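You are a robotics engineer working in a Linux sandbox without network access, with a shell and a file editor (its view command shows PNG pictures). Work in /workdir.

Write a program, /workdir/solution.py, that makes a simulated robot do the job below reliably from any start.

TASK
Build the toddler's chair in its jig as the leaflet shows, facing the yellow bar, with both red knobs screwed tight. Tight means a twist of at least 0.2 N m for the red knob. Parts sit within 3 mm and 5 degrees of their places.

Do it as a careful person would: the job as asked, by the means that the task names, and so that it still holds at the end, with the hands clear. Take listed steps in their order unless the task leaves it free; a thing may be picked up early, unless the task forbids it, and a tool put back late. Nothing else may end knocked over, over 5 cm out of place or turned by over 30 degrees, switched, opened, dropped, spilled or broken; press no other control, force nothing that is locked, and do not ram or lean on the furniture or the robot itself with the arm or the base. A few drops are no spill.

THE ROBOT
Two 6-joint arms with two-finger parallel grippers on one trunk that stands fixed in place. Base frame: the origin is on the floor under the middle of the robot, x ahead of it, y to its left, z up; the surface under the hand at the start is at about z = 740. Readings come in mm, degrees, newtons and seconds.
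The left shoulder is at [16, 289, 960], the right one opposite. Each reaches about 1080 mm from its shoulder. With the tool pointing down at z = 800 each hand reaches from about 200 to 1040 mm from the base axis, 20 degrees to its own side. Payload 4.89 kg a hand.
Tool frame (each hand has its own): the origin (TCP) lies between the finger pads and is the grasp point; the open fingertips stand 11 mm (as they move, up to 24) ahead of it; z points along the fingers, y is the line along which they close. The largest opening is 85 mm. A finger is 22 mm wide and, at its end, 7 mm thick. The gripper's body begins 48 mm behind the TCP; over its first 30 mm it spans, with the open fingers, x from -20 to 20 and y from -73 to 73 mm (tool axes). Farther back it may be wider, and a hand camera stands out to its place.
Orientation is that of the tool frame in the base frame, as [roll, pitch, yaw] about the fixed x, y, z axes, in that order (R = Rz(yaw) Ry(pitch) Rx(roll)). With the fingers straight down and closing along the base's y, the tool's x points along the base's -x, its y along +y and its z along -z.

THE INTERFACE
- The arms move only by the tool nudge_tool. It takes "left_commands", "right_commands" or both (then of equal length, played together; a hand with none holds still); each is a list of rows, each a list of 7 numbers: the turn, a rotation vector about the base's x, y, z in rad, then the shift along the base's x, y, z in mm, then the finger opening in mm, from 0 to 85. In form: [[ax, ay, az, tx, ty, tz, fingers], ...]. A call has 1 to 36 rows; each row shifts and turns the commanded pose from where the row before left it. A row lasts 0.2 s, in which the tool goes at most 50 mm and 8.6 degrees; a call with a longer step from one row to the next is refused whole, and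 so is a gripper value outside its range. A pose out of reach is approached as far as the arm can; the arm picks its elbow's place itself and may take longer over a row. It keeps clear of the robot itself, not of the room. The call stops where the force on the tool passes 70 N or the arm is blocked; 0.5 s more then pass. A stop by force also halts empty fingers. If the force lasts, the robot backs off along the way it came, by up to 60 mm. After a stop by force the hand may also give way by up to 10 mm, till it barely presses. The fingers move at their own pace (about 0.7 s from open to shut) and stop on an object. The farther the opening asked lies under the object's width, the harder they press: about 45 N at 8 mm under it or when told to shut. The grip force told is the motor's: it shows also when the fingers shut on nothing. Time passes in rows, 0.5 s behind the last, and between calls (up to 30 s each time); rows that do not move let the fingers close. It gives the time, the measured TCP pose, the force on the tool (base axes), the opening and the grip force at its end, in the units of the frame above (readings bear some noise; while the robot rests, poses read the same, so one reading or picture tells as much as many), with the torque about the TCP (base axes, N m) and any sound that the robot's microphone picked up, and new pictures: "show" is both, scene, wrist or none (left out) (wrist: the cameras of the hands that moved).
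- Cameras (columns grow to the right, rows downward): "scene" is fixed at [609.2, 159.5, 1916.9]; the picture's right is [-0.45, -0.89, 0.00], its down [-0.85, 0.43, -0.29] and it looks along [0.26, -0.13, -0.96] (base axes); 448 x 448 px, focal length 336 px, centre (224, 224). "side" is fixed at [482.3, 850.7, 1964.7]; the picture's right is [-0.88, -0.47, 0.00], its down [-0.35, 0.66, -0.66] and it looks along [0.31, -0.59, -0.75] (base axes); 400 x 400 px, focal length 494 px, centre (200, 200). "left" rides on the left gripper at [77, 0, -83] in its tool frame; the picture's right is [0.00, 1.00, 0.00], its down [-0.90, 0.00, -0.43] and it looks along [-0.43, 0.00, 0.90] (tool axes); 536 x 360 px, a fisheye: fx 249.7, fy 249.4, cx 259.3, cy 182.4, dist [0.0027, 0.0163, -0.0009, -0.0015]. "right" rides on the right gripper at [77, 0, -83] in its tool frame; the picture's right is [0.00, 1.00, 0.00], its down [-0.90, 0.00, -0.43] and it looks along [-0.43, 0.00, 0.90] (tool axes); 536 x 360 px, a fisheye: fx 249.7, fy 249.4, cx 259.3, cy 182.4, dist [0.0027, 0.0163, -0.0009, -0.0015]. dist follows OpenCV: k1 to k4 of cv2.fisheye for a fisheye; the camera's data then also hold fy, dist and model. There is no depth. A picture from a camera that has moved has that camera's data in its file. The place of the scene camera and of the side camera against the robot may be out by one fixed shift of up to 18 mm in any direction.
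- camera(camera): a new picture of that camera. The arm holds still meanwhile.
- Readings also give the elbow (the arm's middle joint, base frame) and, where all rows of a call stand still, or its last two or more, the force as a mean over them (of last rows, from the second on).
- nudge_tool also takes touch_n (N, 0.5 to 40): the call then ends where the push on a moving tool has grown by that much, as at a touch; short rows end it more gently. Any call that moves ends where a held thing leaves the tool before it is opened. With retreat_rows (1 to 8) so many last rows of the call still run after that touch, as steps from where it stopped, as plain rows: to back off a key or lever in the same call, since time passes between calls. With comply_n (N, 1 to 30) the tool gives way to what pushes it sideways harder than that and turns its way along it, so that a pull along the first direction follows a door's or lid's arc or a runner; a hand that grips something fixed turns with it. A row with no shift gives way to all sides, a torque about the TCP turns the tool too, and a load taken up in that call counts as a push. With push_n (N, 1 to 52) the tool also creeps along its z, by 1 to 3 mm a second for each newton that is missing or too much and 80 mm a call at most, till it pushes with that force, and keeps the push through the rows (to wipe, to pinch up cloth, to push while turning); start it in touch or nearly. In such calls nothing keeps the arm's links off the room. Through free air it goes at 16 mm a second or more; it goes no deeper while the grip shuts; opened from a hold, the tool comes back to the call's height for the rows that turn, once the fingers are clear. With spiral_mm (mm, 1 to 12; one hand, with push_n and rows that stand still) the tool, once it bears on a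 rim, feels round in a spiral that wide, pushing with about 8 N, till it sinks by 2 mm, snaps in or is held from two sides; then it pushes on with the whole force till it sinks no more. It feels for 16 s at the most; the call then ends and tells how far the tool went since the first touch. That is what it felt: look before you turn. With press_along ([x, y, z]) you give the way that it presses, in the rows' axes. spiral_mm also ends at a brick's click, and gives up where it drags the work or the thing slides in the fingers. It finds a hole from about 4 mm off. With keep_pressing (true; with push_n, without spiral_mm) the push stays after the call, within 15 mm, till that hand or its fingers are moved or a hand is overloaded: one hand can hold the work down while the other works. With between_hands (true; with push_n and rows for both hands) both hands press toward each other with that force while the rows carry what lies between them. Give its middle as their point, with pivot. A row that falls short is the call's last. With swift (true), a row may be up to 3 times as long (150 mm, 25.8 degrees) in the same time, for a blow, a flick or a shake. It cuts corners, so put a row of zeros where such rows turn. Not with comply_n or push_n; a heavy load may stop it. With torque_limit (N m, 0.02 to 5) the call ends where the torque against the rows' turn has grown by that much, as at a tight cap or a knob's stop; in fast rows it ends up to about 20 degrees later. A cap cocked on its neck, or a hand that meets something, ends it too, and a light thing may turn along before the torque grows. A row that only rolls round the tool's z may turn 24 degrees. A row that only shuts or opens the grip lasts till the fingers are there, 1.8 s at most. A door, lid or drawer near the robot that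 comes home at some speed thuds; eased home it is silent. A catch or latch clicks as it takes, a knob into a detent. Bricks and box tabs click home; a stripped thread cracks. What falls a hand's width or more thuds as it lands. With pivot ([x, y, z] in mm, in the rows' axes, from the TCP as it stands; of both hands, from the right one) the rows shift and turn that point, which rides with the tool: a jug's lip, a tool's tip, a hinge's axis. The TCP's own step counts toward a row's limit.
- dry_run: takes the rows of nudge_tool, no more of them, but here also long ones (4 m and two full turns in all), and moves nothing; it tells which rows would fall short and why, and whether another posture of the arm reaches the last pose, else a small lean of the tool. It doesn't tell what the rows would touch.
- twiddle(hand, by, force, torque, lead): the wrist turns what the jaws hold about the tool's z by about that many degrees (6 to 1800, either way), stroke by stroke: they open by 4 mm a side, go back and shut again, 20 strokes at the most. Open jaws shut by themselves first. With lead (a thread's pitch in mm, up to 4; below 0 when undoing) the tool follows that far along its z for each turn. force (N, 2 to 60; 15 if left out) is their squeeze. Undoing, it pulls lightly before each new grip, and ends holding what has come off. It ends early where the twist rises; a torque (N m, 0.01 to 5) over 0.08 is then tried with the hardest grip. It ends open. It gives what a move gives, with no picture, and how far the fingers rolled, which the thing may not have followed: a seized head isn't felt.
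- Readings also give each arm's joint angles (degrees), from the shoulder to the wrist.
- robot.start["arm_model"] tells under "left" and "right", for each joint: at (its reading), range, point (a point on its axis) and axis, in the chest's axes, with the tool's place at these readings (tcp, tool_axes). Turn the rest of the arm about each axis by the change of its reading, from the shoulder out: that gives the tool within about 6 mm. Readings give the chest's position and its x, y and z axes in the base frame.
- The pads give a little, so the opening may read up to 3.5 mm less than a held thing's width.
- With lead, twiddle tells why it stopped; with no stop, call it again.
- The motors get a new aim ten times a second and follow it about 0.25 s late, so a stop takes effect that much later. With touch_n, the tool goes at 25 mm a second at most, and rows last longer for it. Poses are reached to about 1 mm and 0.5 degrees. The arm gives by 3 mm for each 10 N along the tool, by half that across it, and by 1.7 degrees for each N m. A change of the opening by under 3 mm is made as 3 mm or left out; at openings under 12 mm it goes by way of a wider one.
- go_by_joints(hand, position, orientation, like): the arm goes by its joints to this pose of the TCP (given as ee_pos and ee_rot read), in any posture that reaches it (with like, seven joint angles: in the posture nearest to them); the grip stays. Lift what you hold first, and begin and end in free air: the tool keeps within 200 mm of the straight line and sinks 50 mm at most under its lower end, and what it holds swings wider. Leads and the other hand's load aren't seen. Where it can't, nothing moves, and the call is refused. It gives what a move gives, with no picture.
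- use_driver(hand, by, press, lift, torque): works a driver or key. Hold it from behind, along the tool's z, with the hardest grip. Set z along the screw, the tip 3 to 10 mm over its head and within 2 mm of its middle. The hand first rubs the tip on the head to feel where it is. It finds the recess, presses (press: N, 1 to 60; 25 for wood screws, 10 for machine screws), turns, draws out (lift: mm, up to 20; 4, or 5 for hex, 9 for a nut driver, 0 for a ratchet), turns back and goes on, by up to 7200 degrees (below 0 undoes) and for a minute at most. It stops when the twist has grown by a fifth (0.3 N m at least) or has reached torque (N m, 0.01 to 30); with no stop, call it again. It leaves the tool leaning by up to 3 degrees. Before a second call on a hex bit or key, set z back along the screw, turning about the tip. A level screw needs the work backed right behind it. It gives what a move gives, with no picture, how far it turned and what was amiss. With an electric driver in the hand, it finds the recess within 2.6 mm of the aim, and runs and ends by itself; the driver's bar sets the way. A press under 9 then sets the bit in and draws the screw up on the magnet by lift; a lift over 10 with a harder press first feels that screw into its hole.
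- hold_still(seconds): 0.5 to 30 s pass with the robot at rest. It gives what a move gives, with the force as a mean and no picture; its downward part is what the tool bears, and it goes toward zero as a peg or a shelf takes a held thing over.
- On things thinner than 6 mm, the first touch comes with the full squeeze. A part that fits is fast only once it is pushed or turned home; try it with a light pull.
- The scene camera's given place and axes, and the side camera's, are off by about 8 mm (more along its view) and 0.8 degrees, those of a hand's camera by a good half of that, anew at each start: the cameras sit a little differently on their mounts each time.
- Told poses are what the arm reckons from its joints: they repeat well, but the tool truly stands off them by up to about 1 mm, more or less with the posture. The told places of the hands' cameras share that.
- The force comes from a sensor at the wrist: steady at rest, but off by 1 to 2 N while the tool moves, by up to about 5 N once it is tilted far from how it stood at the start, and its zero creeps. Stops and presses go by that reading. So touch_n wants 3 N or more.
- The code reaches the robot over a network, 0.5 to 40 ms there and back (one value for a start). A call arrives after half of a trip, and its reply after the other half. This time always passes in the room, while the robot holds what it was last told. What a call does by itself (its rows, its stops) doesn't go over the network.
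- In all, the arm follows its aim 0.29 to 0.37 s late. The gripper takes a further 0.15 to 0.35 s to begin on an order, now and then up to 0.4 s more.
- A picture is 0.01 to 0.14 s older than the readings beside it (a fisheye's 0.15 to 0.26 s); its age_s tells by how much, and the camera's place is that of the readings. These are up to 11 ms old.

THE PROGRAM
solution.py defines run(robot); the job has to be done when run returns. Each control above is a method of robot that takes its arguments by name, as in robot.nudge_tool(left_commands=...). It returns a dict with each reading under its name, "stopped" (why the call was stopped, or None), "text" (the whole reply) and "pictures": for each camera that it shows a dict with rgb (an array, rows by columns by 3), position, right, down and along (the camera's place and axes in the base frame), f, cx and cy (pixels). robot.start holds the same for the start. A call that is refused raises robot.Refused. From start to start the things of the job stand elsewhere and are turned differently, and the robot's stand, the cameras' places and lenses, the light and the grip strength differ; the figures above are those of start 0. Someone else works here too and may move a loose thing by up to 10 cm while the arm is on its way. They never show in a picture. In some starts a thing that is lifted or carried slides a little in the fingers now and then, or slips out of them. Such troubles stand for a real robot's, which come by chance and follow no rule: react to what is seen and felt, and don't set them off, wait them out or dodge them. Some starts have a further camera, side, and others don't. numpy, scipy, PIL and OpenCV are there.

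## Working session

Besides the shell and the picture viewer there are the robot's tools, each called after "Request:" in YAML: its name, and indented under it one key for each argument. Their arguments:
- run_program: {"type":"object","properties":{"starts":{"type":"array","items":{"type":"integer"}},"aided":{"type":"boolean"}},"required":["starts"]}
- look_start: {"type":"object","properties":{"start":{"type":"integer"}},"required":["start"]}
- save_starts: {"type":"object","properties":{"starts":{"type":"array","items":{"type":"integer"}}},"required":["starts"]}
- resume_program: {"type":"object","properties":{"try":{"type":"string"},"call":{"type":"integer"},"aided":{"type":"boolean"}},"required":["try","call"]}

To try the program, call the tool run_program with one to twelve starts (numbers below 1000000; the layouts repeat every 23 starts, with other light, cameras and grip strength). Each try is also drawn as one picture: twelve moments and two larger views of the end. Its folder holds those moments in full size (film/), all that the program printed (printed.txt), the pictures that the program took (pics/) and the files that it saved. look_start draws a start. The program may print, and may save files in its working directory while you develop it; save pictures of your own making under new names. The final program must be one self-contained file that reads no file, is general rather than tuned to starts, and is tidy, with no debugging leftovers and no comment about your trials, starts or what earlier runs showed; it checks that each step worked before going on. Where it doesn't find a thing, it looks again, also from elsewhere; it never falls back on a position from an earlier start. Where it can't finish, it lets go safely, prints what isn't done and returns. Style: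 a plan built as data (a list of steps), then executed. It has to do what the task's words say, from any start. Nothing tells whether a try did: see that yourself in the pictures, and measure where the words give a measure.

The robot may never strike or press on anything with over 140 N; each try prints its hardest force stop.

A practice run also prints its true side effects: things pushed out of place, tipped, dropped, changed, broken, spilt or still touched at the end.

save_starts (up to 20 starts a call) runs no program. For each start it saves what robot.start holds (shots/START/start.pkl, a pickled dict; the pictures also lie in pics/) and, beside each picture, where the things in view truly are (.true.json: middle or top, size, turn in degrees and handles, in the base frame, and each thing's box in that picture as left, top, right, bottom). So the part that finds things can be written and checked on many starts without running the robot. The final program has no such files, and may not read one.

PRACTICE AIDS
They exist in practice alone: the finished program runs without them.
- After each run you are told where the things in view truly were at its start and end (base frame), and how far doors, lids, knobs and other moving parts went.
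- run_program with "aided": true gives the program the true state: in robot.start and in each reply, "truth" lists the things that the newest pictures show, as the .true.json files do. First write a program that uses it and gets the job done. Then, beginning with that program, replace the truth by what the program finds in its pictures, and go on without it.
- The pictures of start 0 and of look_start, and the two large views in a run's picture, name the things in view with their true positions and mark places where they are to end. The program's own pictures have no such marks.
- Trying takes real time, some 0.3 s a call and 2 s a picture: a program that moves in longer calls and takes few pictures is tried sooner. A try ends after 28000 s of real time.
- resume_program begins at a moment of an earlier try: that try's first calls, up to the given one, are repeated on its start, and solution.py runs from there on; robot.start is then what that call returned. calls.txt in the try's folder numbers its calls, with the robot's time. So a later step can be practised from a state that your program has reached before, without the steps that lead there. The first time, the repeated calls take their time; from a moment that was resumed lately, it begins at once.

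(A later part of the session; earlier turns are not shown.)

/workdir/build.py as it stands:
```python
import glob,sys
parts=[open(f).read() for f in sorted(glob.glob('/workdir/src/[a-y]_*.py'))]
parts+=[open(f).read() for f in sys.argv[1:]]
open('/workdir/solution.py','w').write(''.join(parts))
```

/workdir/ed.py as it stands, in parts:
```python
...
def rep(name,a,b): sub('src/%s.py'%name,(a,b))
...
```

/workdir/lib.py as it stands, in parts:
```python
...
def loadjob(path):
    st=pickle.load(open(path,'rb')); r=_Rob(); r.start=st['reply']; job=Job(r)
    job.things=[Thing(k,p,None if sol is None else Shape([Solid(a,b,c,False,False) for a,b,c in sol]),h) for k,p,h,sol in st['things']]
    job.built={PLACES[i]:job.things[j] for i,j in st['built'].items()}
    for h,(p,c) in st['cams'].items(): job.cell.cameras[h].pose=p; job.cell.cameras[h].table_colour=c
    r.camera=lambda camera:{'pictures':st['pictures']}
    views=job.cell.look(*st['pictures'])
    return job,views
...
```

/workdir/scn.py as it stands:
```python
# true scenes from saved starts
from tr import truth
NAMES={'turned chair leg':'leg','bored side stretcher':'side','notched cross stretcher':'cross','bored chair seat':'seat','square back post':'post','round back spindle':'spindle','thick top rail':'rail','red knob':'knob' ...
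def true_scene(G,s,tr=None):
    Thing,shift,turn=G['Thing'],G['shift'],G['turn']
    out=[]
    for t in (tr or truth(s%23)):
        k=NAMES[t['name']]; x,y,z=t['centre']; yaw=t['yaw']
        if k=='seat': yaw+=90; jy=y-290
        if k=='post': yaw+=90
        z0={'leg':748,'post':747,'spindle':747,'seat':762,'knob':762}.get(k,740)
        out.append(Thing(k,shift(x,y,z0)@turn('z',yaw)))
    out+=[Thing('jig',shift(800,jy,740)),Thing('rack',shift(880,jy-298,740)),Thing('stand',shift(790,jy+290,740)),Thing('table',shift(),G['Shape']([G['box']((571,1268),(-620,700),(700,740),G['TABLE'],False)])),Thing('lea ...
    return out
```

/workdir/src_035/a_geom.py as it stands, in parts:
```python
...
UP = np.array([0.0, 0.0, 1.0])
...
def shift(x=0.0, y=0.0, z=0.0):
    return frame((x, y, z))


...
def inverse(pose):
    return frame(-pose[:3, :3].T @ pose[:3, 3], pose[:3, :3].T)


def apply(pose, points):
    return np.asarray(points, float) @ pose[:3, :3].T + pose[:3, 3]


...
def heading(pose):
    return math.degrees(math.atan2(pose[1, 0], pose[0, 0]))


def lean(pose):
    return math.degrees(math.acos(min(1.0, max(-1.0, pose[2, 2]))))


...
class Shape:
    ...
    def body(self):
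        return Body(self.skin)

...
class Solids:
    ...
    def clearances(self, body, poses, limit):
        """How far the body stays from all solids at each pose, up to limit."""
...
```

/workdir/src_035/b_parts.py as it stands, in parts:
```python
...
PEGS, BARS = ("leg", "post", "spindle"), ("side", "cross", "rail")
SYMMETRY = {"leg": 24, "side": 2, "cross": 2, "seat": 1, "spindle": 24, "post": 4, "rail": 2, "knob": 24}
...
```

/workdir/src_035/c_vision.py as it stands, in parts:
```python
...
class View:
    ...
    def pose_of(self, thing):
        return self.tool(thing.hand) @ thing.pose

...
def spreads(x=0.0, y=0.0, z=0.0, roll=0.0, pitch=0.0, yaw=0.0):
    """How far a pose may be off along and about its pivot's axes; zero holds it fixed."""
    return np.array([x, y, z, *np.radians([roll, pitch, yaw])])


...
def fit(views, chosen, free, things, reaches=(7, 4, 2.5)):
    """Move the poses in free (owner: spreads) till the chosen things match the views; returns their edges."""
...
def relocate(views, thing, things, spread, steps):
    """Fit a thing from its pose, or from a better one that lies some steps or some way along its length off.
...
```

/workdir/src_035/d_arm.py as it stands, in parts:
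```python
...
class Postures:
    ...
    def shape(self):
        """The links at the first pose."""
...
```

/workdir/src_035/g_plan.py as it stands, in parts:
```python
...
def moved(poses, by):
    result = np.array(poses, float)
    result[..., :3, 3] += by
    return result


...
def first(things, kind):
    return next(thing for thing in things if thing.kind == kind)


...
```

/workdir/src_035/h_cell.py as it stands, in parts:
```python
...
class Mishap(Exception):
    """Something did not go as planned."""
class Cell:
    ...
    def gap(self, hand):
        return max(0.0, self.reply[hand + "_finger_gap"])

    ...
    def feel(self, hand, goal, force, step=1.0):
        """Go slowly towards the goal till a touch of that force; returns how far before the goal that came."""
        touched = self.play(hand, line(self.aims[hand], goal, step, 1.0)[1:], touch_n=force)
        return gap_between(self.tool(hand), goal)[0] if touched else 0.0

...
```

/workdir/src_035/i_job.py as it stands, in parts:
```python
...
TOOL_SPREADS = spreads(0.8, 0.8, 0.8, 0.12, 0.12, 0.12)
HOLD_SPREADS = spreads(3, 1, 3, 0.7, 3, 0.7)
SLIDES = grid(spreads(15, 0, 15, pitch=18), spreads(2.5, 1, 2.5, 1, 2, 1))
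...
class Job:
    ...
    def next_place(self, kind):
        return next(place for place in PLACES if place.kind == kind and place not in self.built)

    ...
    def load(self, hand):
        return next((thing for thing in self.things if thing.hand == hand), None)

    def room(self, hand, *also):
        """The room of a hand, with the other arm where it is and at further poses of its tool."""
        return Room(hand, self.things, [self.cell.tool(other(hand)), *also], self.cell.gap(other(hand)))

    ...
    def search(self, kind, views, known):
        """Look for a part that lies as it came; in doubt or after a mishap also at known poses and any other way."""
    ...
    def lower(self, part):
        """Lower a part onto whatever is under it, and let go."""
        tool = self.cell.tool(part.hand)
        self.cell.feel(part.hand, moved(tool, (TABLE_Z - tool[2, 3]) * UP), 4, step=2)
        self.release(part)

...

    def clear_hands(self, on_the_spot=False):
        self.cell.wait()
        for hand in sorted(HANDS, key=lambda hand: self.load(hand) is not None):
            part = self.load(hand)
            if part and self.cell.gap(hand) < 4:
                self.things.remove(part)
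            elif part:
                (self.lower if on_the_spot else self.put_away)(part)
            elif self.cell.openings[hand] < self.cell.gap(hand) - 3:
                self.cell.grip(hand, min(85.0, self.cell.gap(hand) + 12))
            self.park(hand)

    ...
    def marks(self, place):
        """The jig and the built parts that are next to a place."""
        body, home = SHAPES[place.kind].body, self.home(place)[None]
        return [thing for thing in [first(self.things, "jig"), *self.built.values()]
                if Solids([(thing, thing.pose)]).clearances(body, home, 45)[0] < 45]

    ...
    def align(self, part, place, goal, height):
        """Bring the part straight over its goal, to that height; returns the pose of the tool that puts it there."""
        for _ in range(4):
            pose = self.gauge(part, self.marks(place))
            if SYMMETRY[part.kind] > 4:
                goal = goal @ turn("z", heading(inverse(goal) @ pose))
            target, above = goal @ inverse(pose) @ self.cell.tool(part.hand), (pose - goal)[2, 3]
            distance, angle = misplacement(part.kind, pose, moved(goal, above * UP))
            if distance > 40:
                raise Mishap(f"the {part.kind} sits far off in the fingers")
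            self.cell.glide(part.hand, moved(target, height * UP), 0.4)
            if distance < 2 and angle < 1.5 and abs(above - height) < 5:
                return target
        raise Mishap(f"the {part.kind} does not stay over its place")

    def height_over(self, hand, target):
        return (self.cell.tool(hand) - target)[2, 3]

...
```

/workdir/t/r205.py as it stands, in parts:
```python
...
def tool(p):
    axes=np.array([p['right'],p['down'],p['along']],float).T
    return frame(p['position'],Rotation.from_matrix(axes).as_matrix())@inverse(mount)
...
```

View /workdir/v/a.png

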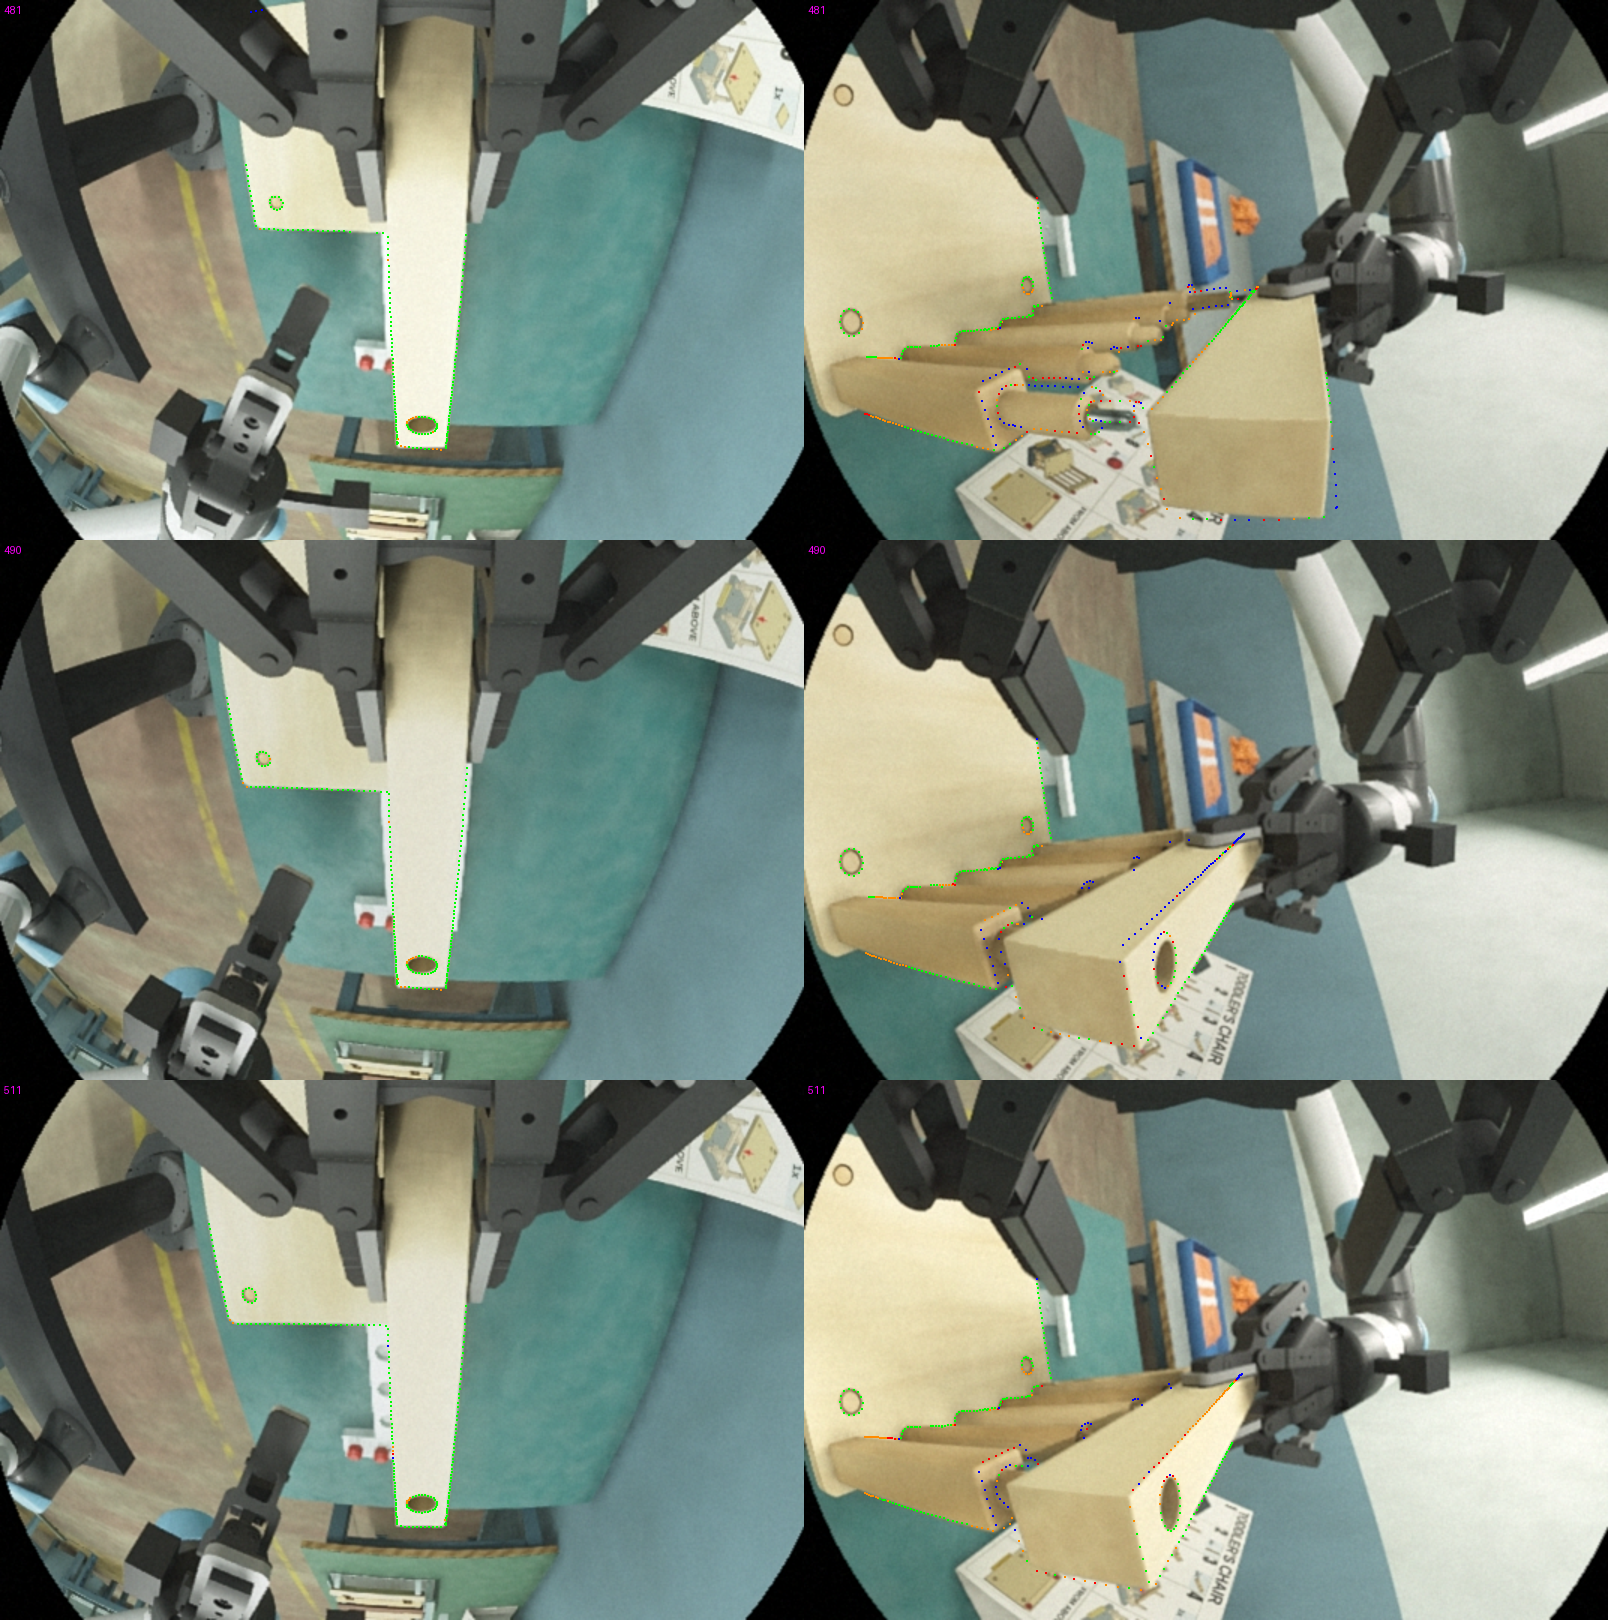

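```bash
cd /workdir && cat > t/holds.py <<'E'
import re,glob,sys,collections,numpy as np
from scipy.spatial.transform import Rotation as R
pat=sys.argv[1:] or ['runs/02[6-9]_*','runs/03[01]_*']
D=collections.defaultdict(list)
num=r'\[\s*([-\d.]+)\s+([-\d.]+)\s+([-\d.]+)\s*\]'
for d in sorted(sum((glob.glob(p) for p in pat),[])):
    try: L=open(d+'/log.txt').read().split('\n')
    except: continue
    cur=None
    for l in L:
        if l.startswith('  take'): cur=[d[5:],l.split()[1],[],[]]; D[cur[1]].append(cur)
        m=re.search(r'gauge (\w+) ([\d.]+).*hold '+num+' rpy'+num,l)
        if m and cur:
            M=R.from_euler('xyz',[float(x) for x in m.groups()[5:8]],degrees=True).as_matrix()
            y=M[1]  # tool y in the part frame
            k=np.abs(y).argmax(); kind=cur[1]
            if kind in('leg','spindle','knob'): e=(np.degrees(np.arcsin(y[2])),0)
            else: e=tuple(np.degrees(np.arcsin(np.delete(y,k))))
            cur[2].append((*e,float(m.group(4)),float(m.group(2))))
        if l.startswith('  insert') and cur: cur[3].append(l.split()[1][0])
for kind,rows in D.items():
    rows=[r for r in rows if r[2]]
    if not rows: continue
    A=np.array([r[2][0] for r in rows]); B=np.array([r[2][-1] for r in rows])
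    print(kind,len(rows),'first sd',A.std(0).round(2),'last sd',B.std(0).round(2),'gauges',np.mean([len(r[2]) for r in rows]).round(1),'fails',sum('F' in r[3] for r in rows))
    for r in sorted(rows,key=lambda r:-np.abs(np.array(r[2])[:,:2]).max())[:5]:
        print('    ',r[0],''.join(r[3]),' '.join('(%.1f %.1f)'%x[:2] for x in r[2][:8]))
E
./py t/holds.py
```

```text
cross 34 first sd [0.16 0.45 0.74 0.08] last sd [0.13 0.72 0.93 0.07] gauges 2.6 fails 1
     026_start40 T (0.2 -0.6) (0.3 -1.2) (0.3 -1.7) (0.2 -1.8)
     031_start64 T (-0.2 0.9) (-0.2 1.4) (-0.1 1.7)
     030_start53 T (0.3 0.6) (0.3 1.1) (0.1 1.0)
     031_start67 T (0.1 -0.5) (0.0 -1.0) (-0.1 -1.1)
     030_start51 T (0.1 -0.6) (0.0 -1.0) (-0.0 -1.1)
rail 29 first sd [0.17 0.74 0.73 0.04] last sd [0.24 0.72 0.96 0.04] gauges 2.2 fails 0
     031_start65 T (0.1 1.3) (-0.0 1.9) (0.1 1.9)
     026_start38 T (0.1 -1.3) (-0.0 -1.6) (0.1 -1.2)
     031_start67 T (0.1 1.1) (0.1 1.5) (0.1 1.1)
     031_start66 T (-0.0 1.2) (-0.3 1.5) (-1.1 1.4)
     030_start53 T (-0.2 1.4) (-0.1 1.2)
leg 145 first sd [0.28 0.   0.75 0.05] last sd [0.29 0.   0.81 0.06] gauges 2.3 fails 1
     031_start57 T (0.7 0.0) (2.7 0.0) (0.6 0.0) (0.6 0.0) (0.8 0.0)
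     031_start57 F (0.2 0.0) (-0.2 0.0) (-2.1 0.0)
     031_start63 T (2.0 0.0) (1.5 0.0) (1.3 0.0) (1.2 0.0)
     030_start58 T (1.2 0.0) (1.1 0.0) (0.7 0.0)
     030_start58 T (0.5 0.0) (0.5 0.0) (0.3 0.0)
side 70 first sd [0.22 0.26 0.64 0.04] last sd [0.25 0.33 0.72 0.04] gauges 2.3 fails 0
     031_start67 T (-0.1 0.8) (-0.1 0.7)
     026_start38 T (0.0 -0.6) (-0.0 -0.8)
     026_start36 T (-0.5 -0.4) (-0.8 -0.3)
     031_start55 T (-0.4 -0.4) (-0.4 -0.4) (-0.8 0.1)
     031_start62 T (0.3 -0.6) (0.2 -0.7)
seat 34 first sd [1.44 0.41 9.74 0.11] last sd [1.63 0.43 9.93 0.04] gauges 2.8 fails 1
     026_start37 T (4.1 1.1) (5.4 1.3) (5.4 1.4) (5.4 1.5)
     026_start21 T (3.8 -1.1) (4.0 -1.1) (3.9 -1.2)
     026_start34 FT (1.6 -0.9) (2.3 -1.8) (2.5 -2.0) (1.2 -2.6) (1.4 -2.5) (1.5 -0.7) (1.6 -0.6) (3.3 -1.0)
     026_start39 T (2.6 -0.7) (2.6 -0.8) (2.6 -0.8)
     026_start42 T (-2.3 -0.0) (-2.3 -0.0)
spindle 92 first sd [0.19 0.   0.51 0.03] last sd [0.21 0.   0.63 0.04] gauges 2.1 fails 0
     030_start51 T (-0.0 0.0) (-0.1 0.0) (-0.7 0.0)
     031_start59 T (-0.7 0.0) (-0.6 0.0)
     026_start38 T (-0.1 0.0) (-0.2 0.0) (-0.6 0.0)
     026_start37 T (-0.5 0.0) (-0.5 0.0)
     030_start52 T (-0.5 0.0) (-0.4 0.0)
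post 60 first sd [0.41 0.21 0.67 0.04] last sd [0.71 0.21 0.78 0.05] gauges 2.5 fails 1
     031_start55 FFFT (-1.2 -0.0) (-2.9 0.1) (-4.1 0.2) (-4.5 0.4) (-4.9 0.4) (-5.0 0.7) (-5.3 0.7) (-4.4 0.6)
     031_start61 T (1.2 -0.2) (1.8 -0.1) (1.9 -0.2)
     030_start58 T (1.0 0.0) (1.8 -0.1)
     026_start38 T (-1.2 0.4) (-1.7 0.4)
     026_start36 T (0.4 -0.1) (0.8 -0.2) (1.2 -0.1)
knob 57 first sd [0.03 0.   0.43 0.04] last sd [0.03 0.   0.51 0.04] gauges 2.7 fails 2
     026_start39 T (-0.1 0.0) (-0.1 0.0) (-0.1 0.0)
     031_start59 FT (-0.1 0.0) (-0.1 0.0) (-0.1 0.0) (-0.1 0.0) (-0.1 0.0) (-0.1 0.0)
     031_start59 FFFF (-0.1 0.0) (-0.1 0.0) (-0.1 0.0) (-0.1 0.0) (-0.1 0.0) (-0.1 0.0) (-0.1 0.0) (-0.1 0.0)
     026_start21 T (0.0 0.0) (0.0 0.0)
     026_start34 T (0.0 0.0) (0.0 0.0) (0.0 0.0)
```

```bash
cd /workdir && cat > t/holds2.py <<'E'
import re,glob,sys,collections,pickle,numpy as np
from scipy.spatial.transform import Rotation as R
N={'turned chair leg':'leg','bored side stretcher':'side','notched cross stretcher':'cross','bored chair seat':'seat','square back post':'post','round back spindle':'spindle','thick top rail':'rail','red knob':'knob'}
for run,kind in (('031_start65','rail'),('026_start38','rail'),('031_start66','rail'),('031_start55','post'),('031_start61','post'),('031_start64','cross'),('026_start40','cross')):
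    L=open(f'runs/{run}/log.txt').read().split('\n'); print(run)
    for i,l in enumerate(L):
        if l.startswith('  take '+kind): print(l[:150])
        if l.startswith('  gauge '+kind):
            n=[x for x in L[i-3:i] if 'look' in x][-1].split()[0]
            st=pickle.load(open(f'runs/{run}/{n}.pkl','rb')); T=[t for t in st['reply'].get('truth',[]) if N.get(t['name'])==kind]
            h=[t for t in st['things'] if t[2]][0]; p=st['reply'][h[2]+'_ee_pos']
            t=min(T,key=lambda t:np.linalg.norm(np.array(t['centre'])-p)) if T else None
            print('  ',n,l[8:135],'g',st['reply'][h[2]+'_finger_gap'],t and (t['centre'],t['yaw'],t['tilt']))
        if l.startswith('  insert') and kind in L[i-1]: print(l)
E
./py t/holds2.py | cut -c1-215
```

```text
031_start65
  take rail left plain score 0.7 [1074.1  147.6  740. ] rpy[  0.   0. 111.] way [-0.25  0.66  0.71] goal [629. 169. 740.] rpy[ 0.  0. 90.]
  take rail left plain score 3.9 [629.1 171.7 740. ] rpy[ 0.   0.  89.4] way [0.01 0.82 0.57] goal [ 901.4  150.4 1046. ] rpy[ 0.  0. 90.]
   look0499 rail 0.84 vs home [ 0.9 -1.9 61.3] rpy[-1.7 -0.3  0.4] hold [-8.3 -1.5 29.2] rpy[178.6  55.3 179.9] g 24.3 ([901.0, 150.0, 1123.0], -90.0, 1)
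   look0502 rail 0.92 vs home [-0.2 -0.6 60. ] rpy[-0.8  0.3 -0.4] hold [-8.5 -1.8 29.9] rpy[ 178.1   55.  -180. ] g 24.3 ([900.0, 149.0, 1122.0], -90.0, 1)
   look0510 rail 0.92 vs home [ 0.3 -0.7  2.2] rpy[-0.1 -0.2  0.2] hold [-8.4 -2.  29.4] rpy[177.9  55.2 179.8] g 24.3 ([900.0, 149.0, 1064.0], -90.0, 1)
  insert True
026_start38
  take rail right plain  score 1.6 [1058.3  -73.9  740. ] rpy[ 0.   0.  70.5] way [-0.27 -0.77  0.57] goal [ 706. -284.  740.] rpy[ 0.  0. 60.]
  take rail right plain  score 2.6 [ 704.9 -284.7  740. ] rpy[ 0.   0.  60.1] way [-0.41 -0.71  0.57] goal [ 899.5   -0.1 1046. ] rpy[ 0.  0. 90.]
   look0432 rail 0.88 vs home [-1.3 -0.5 60. ] rpy[-1.5 -0.5  0.1] hold [17.1  0.5 66.8] rpy[178.6 -54.7   0.1] g 24.3 ([900.0, -1.0, 1123.0], -90.0, 0)
   look0435 rail 0.95 vs home [ 0.5  0.4 60.5] rpy[-0.2 -0.1 -0. ] hold [17.1  0.6 66.9] rpy[178.4 -54.7   0. ] g 24.3 ([899.0, 1.0, 1123.0], -90.0, 1)
   look0441 rail 0.98 vs home [ 0.1 -0.1  0.8] rpy[-0.  -0.1 -0.1] hold [16.5  0.6 66.8] rpy[178.7 -54.7   0.1] g 24.3 ([900.0, 0.0, 1064.0], -90.0, 1)
  insert True
031_start66
  take rail left plain score 4.0 [965.  354.1 740. ] rpy[ 0.   0.  82.8] way [0. 0. 1.] goal [969. 283. 740.] rpy[ 0.  0. 90.]
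  take rail left plain score 4.9 [970.9 283.5 740. ] rpy[ 0.   0.  89.9] way [0.   0.26 0.97] goal [ 669. -242.  740.] rpy[  0.   0. 120.]
  take rail left plain score 3.1 [ 669.3 -240.7  740. ] rpy[  0.    0.  120.2] way [-0.41  0.71  0.57] goal [ 901.7   50.  1046. ] rpy[ 0.   0.  89.9]
   look0631 rail 0.96 vs home [-0.4 -2.5 59.8] rpy[-1.2  0.1  0.1] hold [-9.4 -1.8 31.8] rpy[ 178.8   54.9 -180. ] g 24.4 ([902.0, 50.0, 1123.0], -90.0, 0)
   look0634 rail 0.97 vs home [-0.  -0.4 60. ] rpy[-0.1  0.4 -0.2] hold [-9.6 -2.7 31.8] rpy[ 178.9   54.7 -179.5] g 24.4 ([899.0, 50.0, 1124.0], -90.0, 1)
   look0643 rail 0.86 vs home [-0.4 -0.8  3.6] rpy[ 0.1  0.4 -0.6] hold [-9.6 -3.9 32. ] rpy[-179.9   54.2 -178.2] g 24.4 ([899.0, 50.0, 1068.0], -90.0, 1)
  insert True
031_start55
  take post right plain score 6.0 [ 915.8 -232.6  747. ] rpy[ 0.  0. -3.] way [-0.77  0.04  0.64] goal [900.4  97.8 881. ] rpy[ 0.   0.  -0.1]
   look0510 post 0.91 vs home [-4.9  0.2 29.1] rpy[-0.2  1.   0.4] hold [114.8   0.3  96.4] rpy[-179.9  -51.   179.7] g 21.8 ([897.0, 97.0, 1016.0], -90.0, 1)
   look0513 post 0.87 vs home [-0.6 -0.4 29.2] rpy[ 0.  -0.  -0.5] hold [114.8   0.6  97. ] rpy[180.  -50.8 180. ] g 21.8 ([900.0, 96.0, 1016.0], -91.0, 0)
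   look0518 post 0.87 vs home [0.3 0.1 0.4] rpy[0.2 0.2 0.5] hold [114.2   0.8  97. ] rpy[-179.3  -50.8  179.1] g 21.8 ([901.0, 96.0, 986.0], -90.0, 0)
  insert True
  take post right plain score 6.4 [ 915.9 -166.   747. ] rpy[ 0.   0.  -0.3] way [-0.   -0.77  0.64] goal [900.  -94.2 881. ] rpy[ 0.   0.  -0.1]
   look0537 post 0.85 vs home [ 1.7  1.  27.7] rpy[ 0.8 -0.3 -1.4] hold [111.9  -0.1 101.3] rpy[130.8   0.9 -89.2] g 21.8 ([902.0, -97.0, 1016.0], -91.0, 1)
   look0540 post 0.90 vs home [-0.7 -1.4 28.9] rpy[-0.5  0.1 -1.5] hold [112.6  -0.7 100.6] rpy[130.5   2.3 -88.2] g 21.8 ([900.0, -96.0, 1017.0], -89.0, 1)
   look0543 post 0.88 vs home [ 0.7 -0.8 29.5] rpy[-0.2 -0.2 -1.2] hold [112.4  -1.1 100.8] rpy[130.6   3.2 -87.5] g 21.8 ([901.0, -96.0, 1017.0], -88.0, 0)
   look0551 post 0.90 vs home [ 1.3 -0.6 12.2] rpy[-0.4 -0.3 -0.4] hold [112.3  -1.7  99.8] rpy[130.3   3.7 -87.4] g 21.8 ([900.0, -96.0, 999.0], -87.0, 0)
  insert False
   look0553 post 0.89 vs home [ 1.4 -0.6 12.2] rpy[-0.4 -0.4 -0.8] hold [112.3  -1.9  99.9] rpy[130.3   4.  -87.1] g 21.8 ([900.0, -96.0, 999.0], -87.0, 0)
   look0560 post 0.88 vs home [ 1.3 -0.7 12.4] rpy[-0.3 -0.3  0.4] hold [112.5  -2.4  99.6] rpy[130.1   4.3 -87.3] g 21.8 ([900.0, -96.0, 999.0], -85.0, 0)
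  insert False
   look0562 post 0.89 vs home [ 1.3 -0.5 12.4] rpy[-0.2 -0.2  0. ] hold [112.5  -2.7  99.8] rpy[130.2   4.5 -87.1] g 21.8 ([900.0, -96.0, 999.0], -85.0, 0)
   look0568 post 0.89 vs home [-2.4 -0.8 28.5] rpy[-0.1  0.6  1.2] hold [112.4  -2.2  99.6] rpy[130.2   3.7 -87.6] g 21.8 ([899.0, -96.0, 1015.0], -85.0, 1)
   look0576 post 0.84 vs home [ 1.1 -0.4 12.4] rpy[-0. -0.  1.] hold [112.7  -2.7  99.1] rpy[130.2   3.2 -88.2] g 21.8 ([900.0, -96.0, 999.0], -86.0, 0)
  insert False
   look0578 post 0.87 vs home [ 1.1 -0.4 12.4] rpy[-0.  -0.   1.6] hold [112.7  -2.7  99.1] rpy[130.1   2.7 -88.6] g 21.8 ([900.0, -96.0, 999.0], -86.0, 0)
   look0581 post 0.84 vs home [-1.1  1.1 14.2] rpy[-0.   0.4  0.9] hold [112.6  -2.5  99.4] rpy[130.    2.1 -89. ] g 21.8 ([899.0, -95.0, 1001.0], -87.0, 1)
   look0587 post 0.81 vs home [ 1.  -0.6  0.2] rpy[-0.2 -0.3 -0.4] hold [112.2  -3.   99.5] rpy[130.1   2.3 -89. ] g 21.8 ([898.0, -96.0, 987.0], -88.0, 0)
  insert True
031_start61
  take post right plain score 6.1 [ 915.6 -235.4  747. ] rpy[ 0.   0.  -3.1] way [-0.76  0.04  0.64] goal [900.4  95.1 881. ] rpy[ 0.  0. -0.]
   look0625 post 0.84 vs home [-2.8  0.1 28.9] rpy[ 0.1 -0.3  1. ] hold [112.8   0.8  98.4] rpy[-178.4  -49.5  178.1] g 22.1 ([898.0, 96.0, 1015.0], -90.0, 0)
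   look0628 post 0.88 vs home [-0.8 -0.  29. ] rpy[-0.2  0.3  0.7] hold [113.6   0.6  98.2] rpy[-177.8  -49.8  177.2] g 22.1 ([901.0, 96.0, 1016.0], -91.0, 0)
   look0633 post 0.86 vs home [-0.3  0.7  1.4] rpy[0.  0.  0.2] hold [112.5   1.1  96.8] rpy[-177.6  -50.   177.1] g 22.1 ([901.0, 95.0, 987.0], -91.0, 0)
  insert True
  take post right plain score 6.4 [ 915.8 -168.8  747. ] rpy[ 0.   0.  -2.3] way [-0.03 -0.77  0.64] goal [900.3 -96.9 881. ] rpy[ 0.  0. -0.]
   look0653 post 0.86 vs home [-0.8 -0.3 28.4] rpy[0.1 0.1 0.2] hold [113.    0.1  99.5] rpy[129.9   0.1 -90.1] g 22.1 ([900.0, -97.0, 1015.0], -90.0, 0)
   look0658 post 0.75 vs home [0.4 0.  0.3] rpy[-0.  -0.1 -0.6] hold [112.6   0.3  99.2] rpy[129.9   0.4 -89.9] g 22.1 ([901.0, -96.0, 986.0], -90.0, 0)
  insert True
031_start64
  take cross left plain score 5.9 [960.4 335.9 740. ] rpy[  0.    0.  103.2] way [-0.06  0.25  0.97] goal [798.9  49.4 796. ] rpy[ 0.   0.  89.9]
  take cross left plain score 6.3 [788.1 333.9 779.5] rpy[  0.6  -0.  103.3] way [0.01 0.   1.  ] goal [798.9  49.4 796. ] rpy[ 0.   0.  89.9]
  take cross left plain score 6.3 [787.8 181.8 804.1] rpy[ 24.   10.3 100.8] way [0.37 0.24 0.9 ] goal [798.9  49.4 796. ] rpy[ 0.   0.  89.9]
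   look0309 cross 0.70 vs home [ 1.8  1.3 29. ] rpy[0.9 1.1 0.5] hold [ 1.  -0.9 27.4] rpy[-179.1   -1.3   -0.2] g 24.1 ([799.0, 52.0, 833.0], -90.0, 1)
   look0312 cross 0.75 vs home [-0.4  0.5 29.8] rpy[ 0.7  0.4 -0.4] hold [ 0.9 -1.4 27.6] rpy[-178.6   -1.6   -0.2] g 24.1 ([800.0, 50.0, 834.0], -91.0, 1)
   look0317 cross 0.53 vs home [-0.1  0.1 -0.8] rpy[ 0.4  1.4 -0.1] hold [ 1.  -2.  28.2] rpy[-178.3   -2.6   -0.1] g 24.1 ([801.0, 50.0, 804.0], -90.0, 1)
  insert True
026_start40
  take cross left plain  score 5.9 [953.9 357.5 740. ] rpy[ 0.   0.  88.8] way [-0. -0.  1.] goal [798.8  99.2 796. ] rpy[ 0.   0.  89.9]
   look0208 cross 0.77 vs home [-51.4   1.3  29. ] rpy[0.7 0.8 0.2] hold [50.9  0.9 27.9] rpy[-179.4   -1.1  179.8] g 24.0 ([799.0, 45.0, 833.0], 90.0, 0)
   look0211 cross 0.78 vs home [-3.  -0.2 29.6] rpy[ 0.6 -0.4  0.3] hold [54.1  1.3 27.7] rpy[-178.8   -0.3  179.7] g 24.0 ([800.0, 97.0, 834.0], 90.0, 1)
   look0214 cross 0.82 vs home [-0.4  0.  30.4] rpy[ 0.6 -0.1  0.3] hold [54.   1.7 27.6] rpy[-178.3   -0.3  179.7] g 24.0 ([800.0, 99.0, 835.0], 90.0, 1)
   look0219 cross 0.80 vs home [-0.4 -0.4 -0.5] rpy[0.5 0.6 0. ] hold [54.6  1.8 28.1] rpy[-178.2   -0.6  179.8] g 24.0 ([801.0, 100.0, 804.0], 90.0, 1)
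  insert True
```

```bash
cd /workdir && cat > t/geval.py <<'E'
from lib import *
import re,sys,collections
N={'turned chair leg':'leg','bored side stretcher':'side','notched cross stretcher':'cross','bored chair seat':'seat','square back post':'post','round back spindle':'spindle','thick top rail':'rail','red knob':'knob'}
part_i,parts=int(sys.argv[1]),int(sys.argv[2]); kinds=sys.argv[3].split(',')
seqs=[]
for d in sorted(glob.glob('runs/026_*')+glob.glob('runs/03[01]_*')):
    L=open(d+'/log.txt').read().split('\n'); cur=None; seen=collections.Counter()
    for i,l in enumerate(L):
        if l.startswith('  take'): cur=[]; kind=l.split()[1]; 
        if l.startswith('  gauge') and cur is not None and kind in kinds:
            if not cur:
                seen[kind]+=1
                if seen[kind]<=(2 if kind=='post' else 1): seqs.append((d,kind,cur))
            cur.append([x for x in L[i-3:i] if 'look' in x][-1].split()[0])
def gauge(job,views,part,marks,spread):
    free={o:TOOL_SPREADS for o in views[0].offsets.values()}; free.update({c:0.5*TOOL_SPREADS for c in job.cell.cameras.values()})
    fit(views,marks,free,job.things,(5,3)); s=relocate(views,part,job.things,spread,SLIDES)
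    fit(views,marks+[part],{**free,part:spread},job.things,(3,2)); return s,views[0].pose_of(part)
out=[]
for d,kind,looks in seqs[part_i::parts]:
    for var in sys.argv[4].split(','):
        pose=None
        for k,n in enumerate(looks[:4]):
            job,views=loadjob(f'{d}/{n}.pkl')
            if len(views)<2: break
            part=[t for t in job.things if t.hand][0]
            if pose is None: nominal=part.pose.copy()
            else: part.pose=pose
            if var=='y': part.pose=part.pose.copy(); part.pose[1,3]=nominal[1,3]
            place=job.next_place(kind)
            s,P=gauge(job,views,part,job.marks(place),HOLD_SPREADS if var=='old' else spreads(3,1,3,pitch=3)); pose=part.pose
            T=[t for t in job.cell.reply.get('truth',[]) if N.get(t['name'])==kind]
            if not T: continue
            jig=first(job.things,'jig').pose; true_jig=shift(800,round(jig[1,3]/50)*50,740); Q=true_jig@inverse(jig)@P
            c=apply(Q,part.shape.body.middle); t=min(T,key=lambda t:np.linalg.norm(t['centre']-c))
            per=360/SYMMETRY[kind]
            out.append((var,kind,d[5:],n,k,s,*(c-t['centre']),(heading(Q)-t['yaw']+per/2)%per-per/2,lean(Q)-t['tilt']))
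            pickle.dump(out,open(f'/tmp/geval_{sys.argv[5]}_{part_i}.pkl','wb'))
E
export OMP_NUM_THREADS=1 OPENBLAS_NUM_THREADS=1; for i in 0 1; do (./py t/geval.py $i 2 rail,post,cross old,fix,y a > /tmp/geval$i.txt 2>&1 &) ; done; sleep 240; cat /tmp/geval?.txt
cat > t/gsum.py <<'E'
import pickle,glob,sys,numpy as np,collections
np.set_printoptions(suppress=True,precision=2,linewidth=200)
R=sum((pickle.load(open(f,'rb')) for f in glob.glob(f'/tmp/geval_{sys.argv[1]}_*.pkl')),[])
R=[r for r in R if np.abs(r[6:8]).max()<12]
for kind in sorted({r[1] for r in R}):
    for var in sorted({r[0] for r in R}):
        A=np.array([r[5:] for r in R if r[0]==var and r[1]==kind])
        if len(A): print(kind,var,len(A),'share %.2f min %.2f'%(A[:,0].mean(),A[:,0].min()),'rms',np.sqrt((A[:,1:]**2).mean(0)),'max',np.abs(A[:,1:]).max(0))
E
python t/gsum.py a
```

```text
cross fix 27 share 0.74 min 0.61 rms [0.29 1.01 0.77 0.25 0.52] max [0.62 5.03 2.18 0.59 1.17]
cross old 27 share 0.74 min 0.63 rms [0.27 0.79 0.76 0.24 0.58] max [0.56 3.73 2.13 0.5  1.19]
cross y 26 share 0.74 min 0.61 rms [0.29 1.03 0.77 0.25 0.53] max [0.62 5.03 2.18 0.59 1.17]
post fix 52 share 0.85 min 0.72 rms [1.33 0.34 1.22 0.44 0.57] max [3.69 0.9  5.14 1.11 2.31]
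post old 52 share 0.86 min 0.77 rms [1.3  0.36 1.06 0.78 0.51] max [3.5  0.88 5.46 2.41 1.91]
post y 49 share 0.85 min 0.72 rms [1.36 0.35 1.27 0.42 0.58] max [3.69 0.9  5.15 1.11 2.31]
rail fix 22 share 0.93 min 0.75 rms [1.59 0.43 0.74 0.2  0.45] max [2.47 1.12 2.31 0.53 1.36]
rail old 22 share 0.94 min 0.80 rms [1.55 0.42 0.73 0.26 0.83] max [2.41 1.07 1.6  0.59 1.54]
rail y 22 share 0.93 min 0.75 rms [1.59 0.43 0.63 0.2  0.39] max [2.47 1.13 1.41 0.53 0.88]
```

```bash
cd /workdir && sleep 200; pgrep -f geval | wc -l; python t/gsum.py a; cat ed.py; grep -n "HOLD_SPREADS" src/*.py
```

```text
2
cross fix 52 share 0.73 min 0.59 rms [0.34 0.81 0.87 0.24 0.61] max [0.83 5.03 2.18 0.59 1.83]
cross old 53 share 0.74 min 0.60 rms [0.37 0.66 0.98 0.23 0.7 ] max [1.06 3.73 4.11 0.5  2.59]
cross y 52 share 0.74 min 0.60 rms [0.35 0.8  0.87 0.24 0.61] max [0.86 5.03 2.18 0.59 1.83]
post fix 104 share 0.85 min 0.67 rms [1.15 0.34 0.93 0.53 0.51] max [3.69 0.9  5.14 1.29 2.31]
post old 104 share 0.86 min 0.66 rms [1.13 0.35 0.83 0.75 0.47] max [3.5  0.88 5.46 2.41 1.91]
post y 104 share 0.85 min 0.66 rms [1.15 0.34 0.94 0.53 0.51] max [3.69 0.9  5.15 1.29 2.31]
rail fix 46 share 0.94 min 0.75 rms [1.34 0.47 0.68 0.21 0.41] max [2.47 1.19 2.31 0.8  1.36]
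rail old 47 share 0.94 min 0.80 rms [1.34 0.48 0.66 0.24 0.78] max [2.41 1.29 1.6  0.65 1.54]
rail y 45 share 0.94 min 0.75 rms [1.35 0.44 0.62 0.21 0.38] max [2.47 1.13 1.41 0.8  0.88]
def sub(p,*pairs):
    p='/workdir/'+p; s=open(p).read()
    for a,b in pairs:
        assert s.count(a)==1,(p,a,s.count(a))
        s=s.replace(a,b)
    open(p,'w').write(s)
def cut(p,a,b,new):
    p='/workdir/'+p; s=open(p).read(); i=s.index(a); j=s.index(b,i) if b else len(s); open(p,'w').write(s[:i]+new+s[j:])
def rep(name,a,b): sub('src/%s.py'%name,(a,b))
def span(name,a,b,new): cut('src/%s.py'%name,a,b,new)
src/i_job.py:18:HOLD_SPREADS = spreads(3, 1, 3, 0.7, 3, 0.7)
src/i_job.py:503:        free = {part: HOLD_SPREADS, **{offset: 2 * TOOL_SPREADS for offset in offsets.values()}}
src/i_job.py:522:        spread, slides = HOLD_SPREADS, SLIDES
```

```bash
cd /workdir && sleep 60; pgrep -f geval | wc -l; python - <<'E'
import pickle,glob,numpy as np
R=sum((pickle.load(open(f,'rb')) for f in glob.glob('/tmp/geval_a_*.pkl')),[])
for kind in ('post','rail','cross'):
    A=[r for r in R if r[0]=='fix' and r[1]==kind]
    print(kind,'mean',np.mean([r[6:] for r in A],0).round(2))
    for r in sorted(A,key=lambda r:-np.abs(r[6:9]).max())[:12]: print('  ',r[2],r[3],r[4],np.round(r[5:],1))
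E
```

```text
2
post mean [ 0.85 -0.04 -0.04  0.02  0.27]
   026_start36 look0406 1 [ 0.9  0.2 -0.3  5.1  0.7  0.2]
   026_start36 look0403 0 [ 0.9 -0.3 -0.2  5.   0.1  0.2]
   026_start37 look0446 0 [ 0.8  3.7 -0.1  0.4  0.   2.3]
   026_start41 look0379 2 [ 0.9  2.8 -0.  -1.4  0.1  0.4]
   026_start45 look0390 1 [ 0.9  2.5  0.2 -0.7  0.4  0.3]
   031_start64 look0496 0 [ 0.8  2.2  0.5  0.5  1.1 -0.9]
   026_start34 look0499 0 [ 0.7  2.2  0.2 -1.2 -1.   0.2]
   031_start64 look0504 2 [ 0.8  1.9 -0.6 -0.5  0.4  0.6]
   031_start55 look0543 2 [ 0.9 -0.2 -0.2  1.9  0.9  0.2]
   026_start45 look0385 0 [ 0.9  1.8  0.7 -0.7 -0.1 -0.9]
   026_start39 look0396 1 [ 0.9  1.8 -0.  -0.2 -0.3  0.6]
   026_start37 look0481 0 [ 0.9  1.8 -0.2  0.3  0.1  0.2]
rail mean [ 1.22 -0.01 -0.09  0.04  0.17]
   026_start41 look0401 0 [ 1.   2.5  0.7 -0.1 -0.   0.2]
   026_start45 look0444 1 [ 0.9  1.1 -0.1  2.3 -0.3  1.4]
   026_start34 look0531 1 [ 0.9  2.2 -0.3  0.7 -0.3  0.6]
   026_start39 look0425 1 [ 1.   2.2 -0.1 -1.1 -0.2 -0.1]
   026_start21 look0417 1 [ 1.   2.  -0.1 -0.3  0.1 -0.1]
   026_start37 look0589 0 [ 1.   1.9 -0.1 -0.5  0.1 -0.8]
   026_start41 look0407 1 [ 0.9  1.9  0.2 -0.3 -0.1  0.3]
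   026_start35 look0497 1 [ 0.9  1.9 -0.2 -0.6 -0.1  0.4]
   026_start40 look0401 0 [ 0.8  1.7  0.2  0.2 -0.1  0.1]
   030_start50 look0440 0 [ 0.9  1.7  0.1 -1.1  0.2  0.6]
   026_start38 look0435 1 [ 1.   1.7 -0.5  0.4 -0.   0.4]
   026_start39 look0419 0 [ 0.9  1.6  0.5 -0.4  0.1  0.2]
cross mean [ 0.08  0.14 -0.63 -0.06  0.13]
   026_start40 look0208 0 [ 0.8 -0.1  5.  -0.2  0.1  1.2]
   026_start39 look0243 1 [ 0.7  0.   0.4 -2.2 -0.1 -0.4]
   030_start47 look0241 1 [ 0.8  0.3  1.  -1.9  0.  -0.2]
   030_start47 look0236 0 [ 0.8  0.8 -0.  -1.9 -0.5 -0.5]
   031_start59 look0547 1 [ 0.7  0.9  0.3 -1.9  0.1  0.1]
   030_start48 look0284 0 [ 0.8  0.5  1.3  1.8 -0.1 -1.8]
   031_start55 look0223 1 [ 0.7  0.3  0.  -1.6  0.2  1. ]
   026_start39 look0236 0 [ 0.7  0.4 -0.6 -1.4 -0.4  1. ]
   031_start59 look0542 0 [ 0.8  0.2  0.3 -1.4  0.1  0.2]
   026_start21 look0234 1 [ 0.7  0.2  0.4 -1.4  0.  -0.2]
   030_start53 look0258 0 [ 0.7 -0.6  0.1 -1.4 -0.1 -0.1]
   031_start63 look0262 1 [ 0.8  0.5  0.2 -1.3 -0.2 -0. ]
```

```bash
cd /workdir && pkill -f geval; cat > /tmp/e1.py <<'E'
from ed import *
rep('i_job','''HOLD_SPREADS = spreads(3, 1, 3, 0.7, 3, 0.7)
''','''# Flat pads let a part slide and turn only between them; the heavy seat also sags, and a knob sits square.
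HOLD_SPREADS = {**dict.fromkeys(PEGS + BARS, spreads(3, 1, 3, pitch=3)),
                "seat": spreads(3, 1, 3, 0.7, 3, 0.7), "knob": spreads(3, 1, 3)}
''')
rep('i_job','free = {part: HOLD_SPREADS, **','free = {part: HOLD_SPREADS[part.kind], **')
rep('i_job','''        spread, slides = HOLD_SPREADS, SLIDES
        if part.kind == "knob":
            spread, slides = spread * (1, 1, 1, 0, 0, 0), slides[slides[:, 4] == 0]
        if relocate(views, part, self.things, spread, slides) < 0.35:
''','''        spread = HOLD_SPREADS[part.kind]
        if relocate(views, part, self.things, spread, SLIDES[~SLIDES[:, spread == 0].any(1)]) < 0.35:
''')
rep('i_job','''        for _ in range(4):
            pose = self.gauge(part, self.marks(place))
''','''        is_hovering = height >= place.rise
        for _ in range(4 if is_hovering else 2):
            pose = self.gauge(part, self.marks(place))
''')
rep('i_job','''                return target
        raise Mishap(f"the {part.kind} does not stay over its place")
''','''                return target
        if is_hovering:
            raise Mishap(f"the {part.kind} does not stay over its place")
        return target
''')
rep('i_job','''    def clear_hands(self, on_the_spot=False):
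''','''    def draw_out(self, part):
        """Lift a held part gently out of whatever it may stick in; False if it holds fast."""
        lifts = np.array([moved(self.cell.tool(part.hand), height * UP) for height in range(0, 131, 10)])
        gaps = self.room(part.hand).clearances(lifts, self.cell.gap(part.hand), part)
        best = (np.minimum(gaps, 8) - np.arange(len(lifts)) / 9).argmax()
        return best == 0 or self.cell.feel(part.hand, lifts[best], 15, step=2) < 5

    def clear_hands(self, on_the_spot=False):
''')
rep('i_job','''            elif part:
                (self.lower if on_the_spot else self.put_away)(part)
''','''            elif part and on_the_spot:
                self.lower(part)
            elif part:
                (self.put_away if self.draw_out(part) else self.release)(part)
''')
E
PYTHONPATH=/workdir python /tmp/e1.py && grep -n "class Solids" -A75 src/a_geom.py | sed -n 1,90p; grep -n "^def line" -A8 src/a_geom.py
```

```text
233:class Solids:
234-    """The solids of several (thing, pose) pairs as arrays, for rays and distances."""
235-
236-    def __init__(self, posed, holes=False):
237-        rows = [(index, pose @ s.pose, s) for index, (thing, pose) in enumerate(posed)
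238-                for s in (thing.shape.holes if holes else thing.shape.solids)]
239-        poses = np.array([r[1] for r in rows]).reshape(-1, 4, 4)
240-        self.owner = np.array([r[0] for r in rows], int)
241-        self.axes, self.centre = poses[:, :3, :3], poses[:, :3, 3]
242-        self.half = np.array([r[2].half for r in rows]).reshape(-1, 3)
243-        self.is_round = np.array([r[2].is_round for r in rows], bool)
244-        self.material = np.array([r[2].material for r in rows], int)
245-
246-    def distances(self, points, which=slice(None)):
247-        """Signed distances, as chosen solids by points; each solid may have points of its own."""
248-        local = np.abs((points - self.centre[which][:, None]) @ self.axes[which])
249-        is_round = self.is_round[which]
250-        local[is_round, :, 0] = np.hypot(local[is_round, :, 0], local[is_round, :, 1])
251-        local[is_round, :, 1] = -1e3
252-        over = local - self.half[which][:, None]
253-        outside = np.maximum(over, 0)
254-        return np.sqrt(np.einsum("spk,spk->sp", outside, outside)) + np.minimum(over.max(2), 0)
255-
256-    def clearances(self, body, poses, limit):
257-        """How far the body stays from all solids at each pose, up to limit."""
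258-        result = np.full(len(poses), float(limit))
259-        axes, places = poses[:, :3, :3].transpose(0, 2, 1), poses[:, None, :3, 3]
260-        solid, pose = np.nonzero(self.distances((body.middle @ axes) + places[:, 0]) < body.radius + limit)
261-        pair, bunch = np.nonzero(self.distances(body.centres @ axes[pose] + places[pose], solid) < body.radii + limit)
262-        solid, pose = solid[pair], pose[pair]
263-        np.minimum.at(result, pose, self.distances(body.points[bunch] @ axes[pose] + places[pose], solid).min(1))
264-        return result
265-
266-    def cast(self, eye, rays):
267-        """For each ray: distance of the first hit, its solid (-1 for none) and how far the face looks up."""
268-        best, index, facing = np.full(len(rays), np.inf), np.full(len(rays), -1), np.zeros(len(rays))
269-        towards = self.centre - eye
270-        ahead = rays @ towards.T
271-        size = np.einsum("sk,sk->s", self.half, self.half)
272-        near = np.einsum("sk,sk->s", towards, towards) - np.maximum(ahead, 0) ** 2 < size
273-        for s in np.flatnonzero(near.any(0)):
274-            which = np.flatnonzero(near[:, s])
275-            origin, d = -towards[s] @ self.axes[s], rays[which] @ self.axes[s]
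276-            d[np.abs(d) < 1e-9] = 1e-9
277-            t0, t1 = (-self.half[s] - origin) / d, (self.half[s] - origin) / d
278-            enter, leave = np.minimum(t0, t1), np.maximum(t0, t1)
279-            if self.is_round[s]:
280-                a, b = d[:, 0] ** 2 + d[:, 1] ** 2, d[:, :2] @ origin[:2]
281-                disc = b * b - a * (origin[:2] @ origin[:2] - self.half[s, 0] ** 2)
282-                root = np.sqrt(np.maximum(disc, 0))
283-                enter[:, :2] = np.where(disc > 0, (-b - root) / a, np.inf)[:, None]
284-                leave[:, :2] = ((-b + root) / a)[:, None]
285-            face, t = enter.argmax(1), enter.max(1)
286-            hit = (t < leave.min(1)) & (t > 0) & (t < best[which])
287-            up = -np.sign(d[np.arange(len(d)), face]) * self.axes[s][2, face]
288-            if self.is_round[s]:
289-                side = (origin[:2] + np.where(hit, t, 0)[:, None] * d[:, :2]) @ self.axes[s][2, :2] / self.half[s, 0]
290-                up = np.where(face < 2, side, up)
291-            which = which[hit]
292-            best[which], index[which], facing[which] = t[hit], s, up[hit]
293-        return best, index, facing
80:def line(start, end, step=8.0, swing=3.0):
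81-    """Poses on the straight way from start to end, at most step mm and swing degrees apart."""
82-    distance, angle = gap_between(start, end)
83-    return between(start, end, np.linspace(0, 1, 1 + max(1, math.ceil(max(distance / step, angle / swing)))))
84-
85-
86-def about(point, rotation):
87-    """The motion that makes a rotation about a point."""
88-    return frame(point) @ rotation @ frame(-np.asarray(point, float))
```

```bash
cd /workdir && python build.py hooks.py && python lint.py 120 | grep -v "unused local" | head
```

```text
long 2314 124
long 2325 347
long 2330 164
long 2343 257
long 2347 123
long 2349 224
long 2357 126
long 2359 124
long 2371 224
long 2381 246
```

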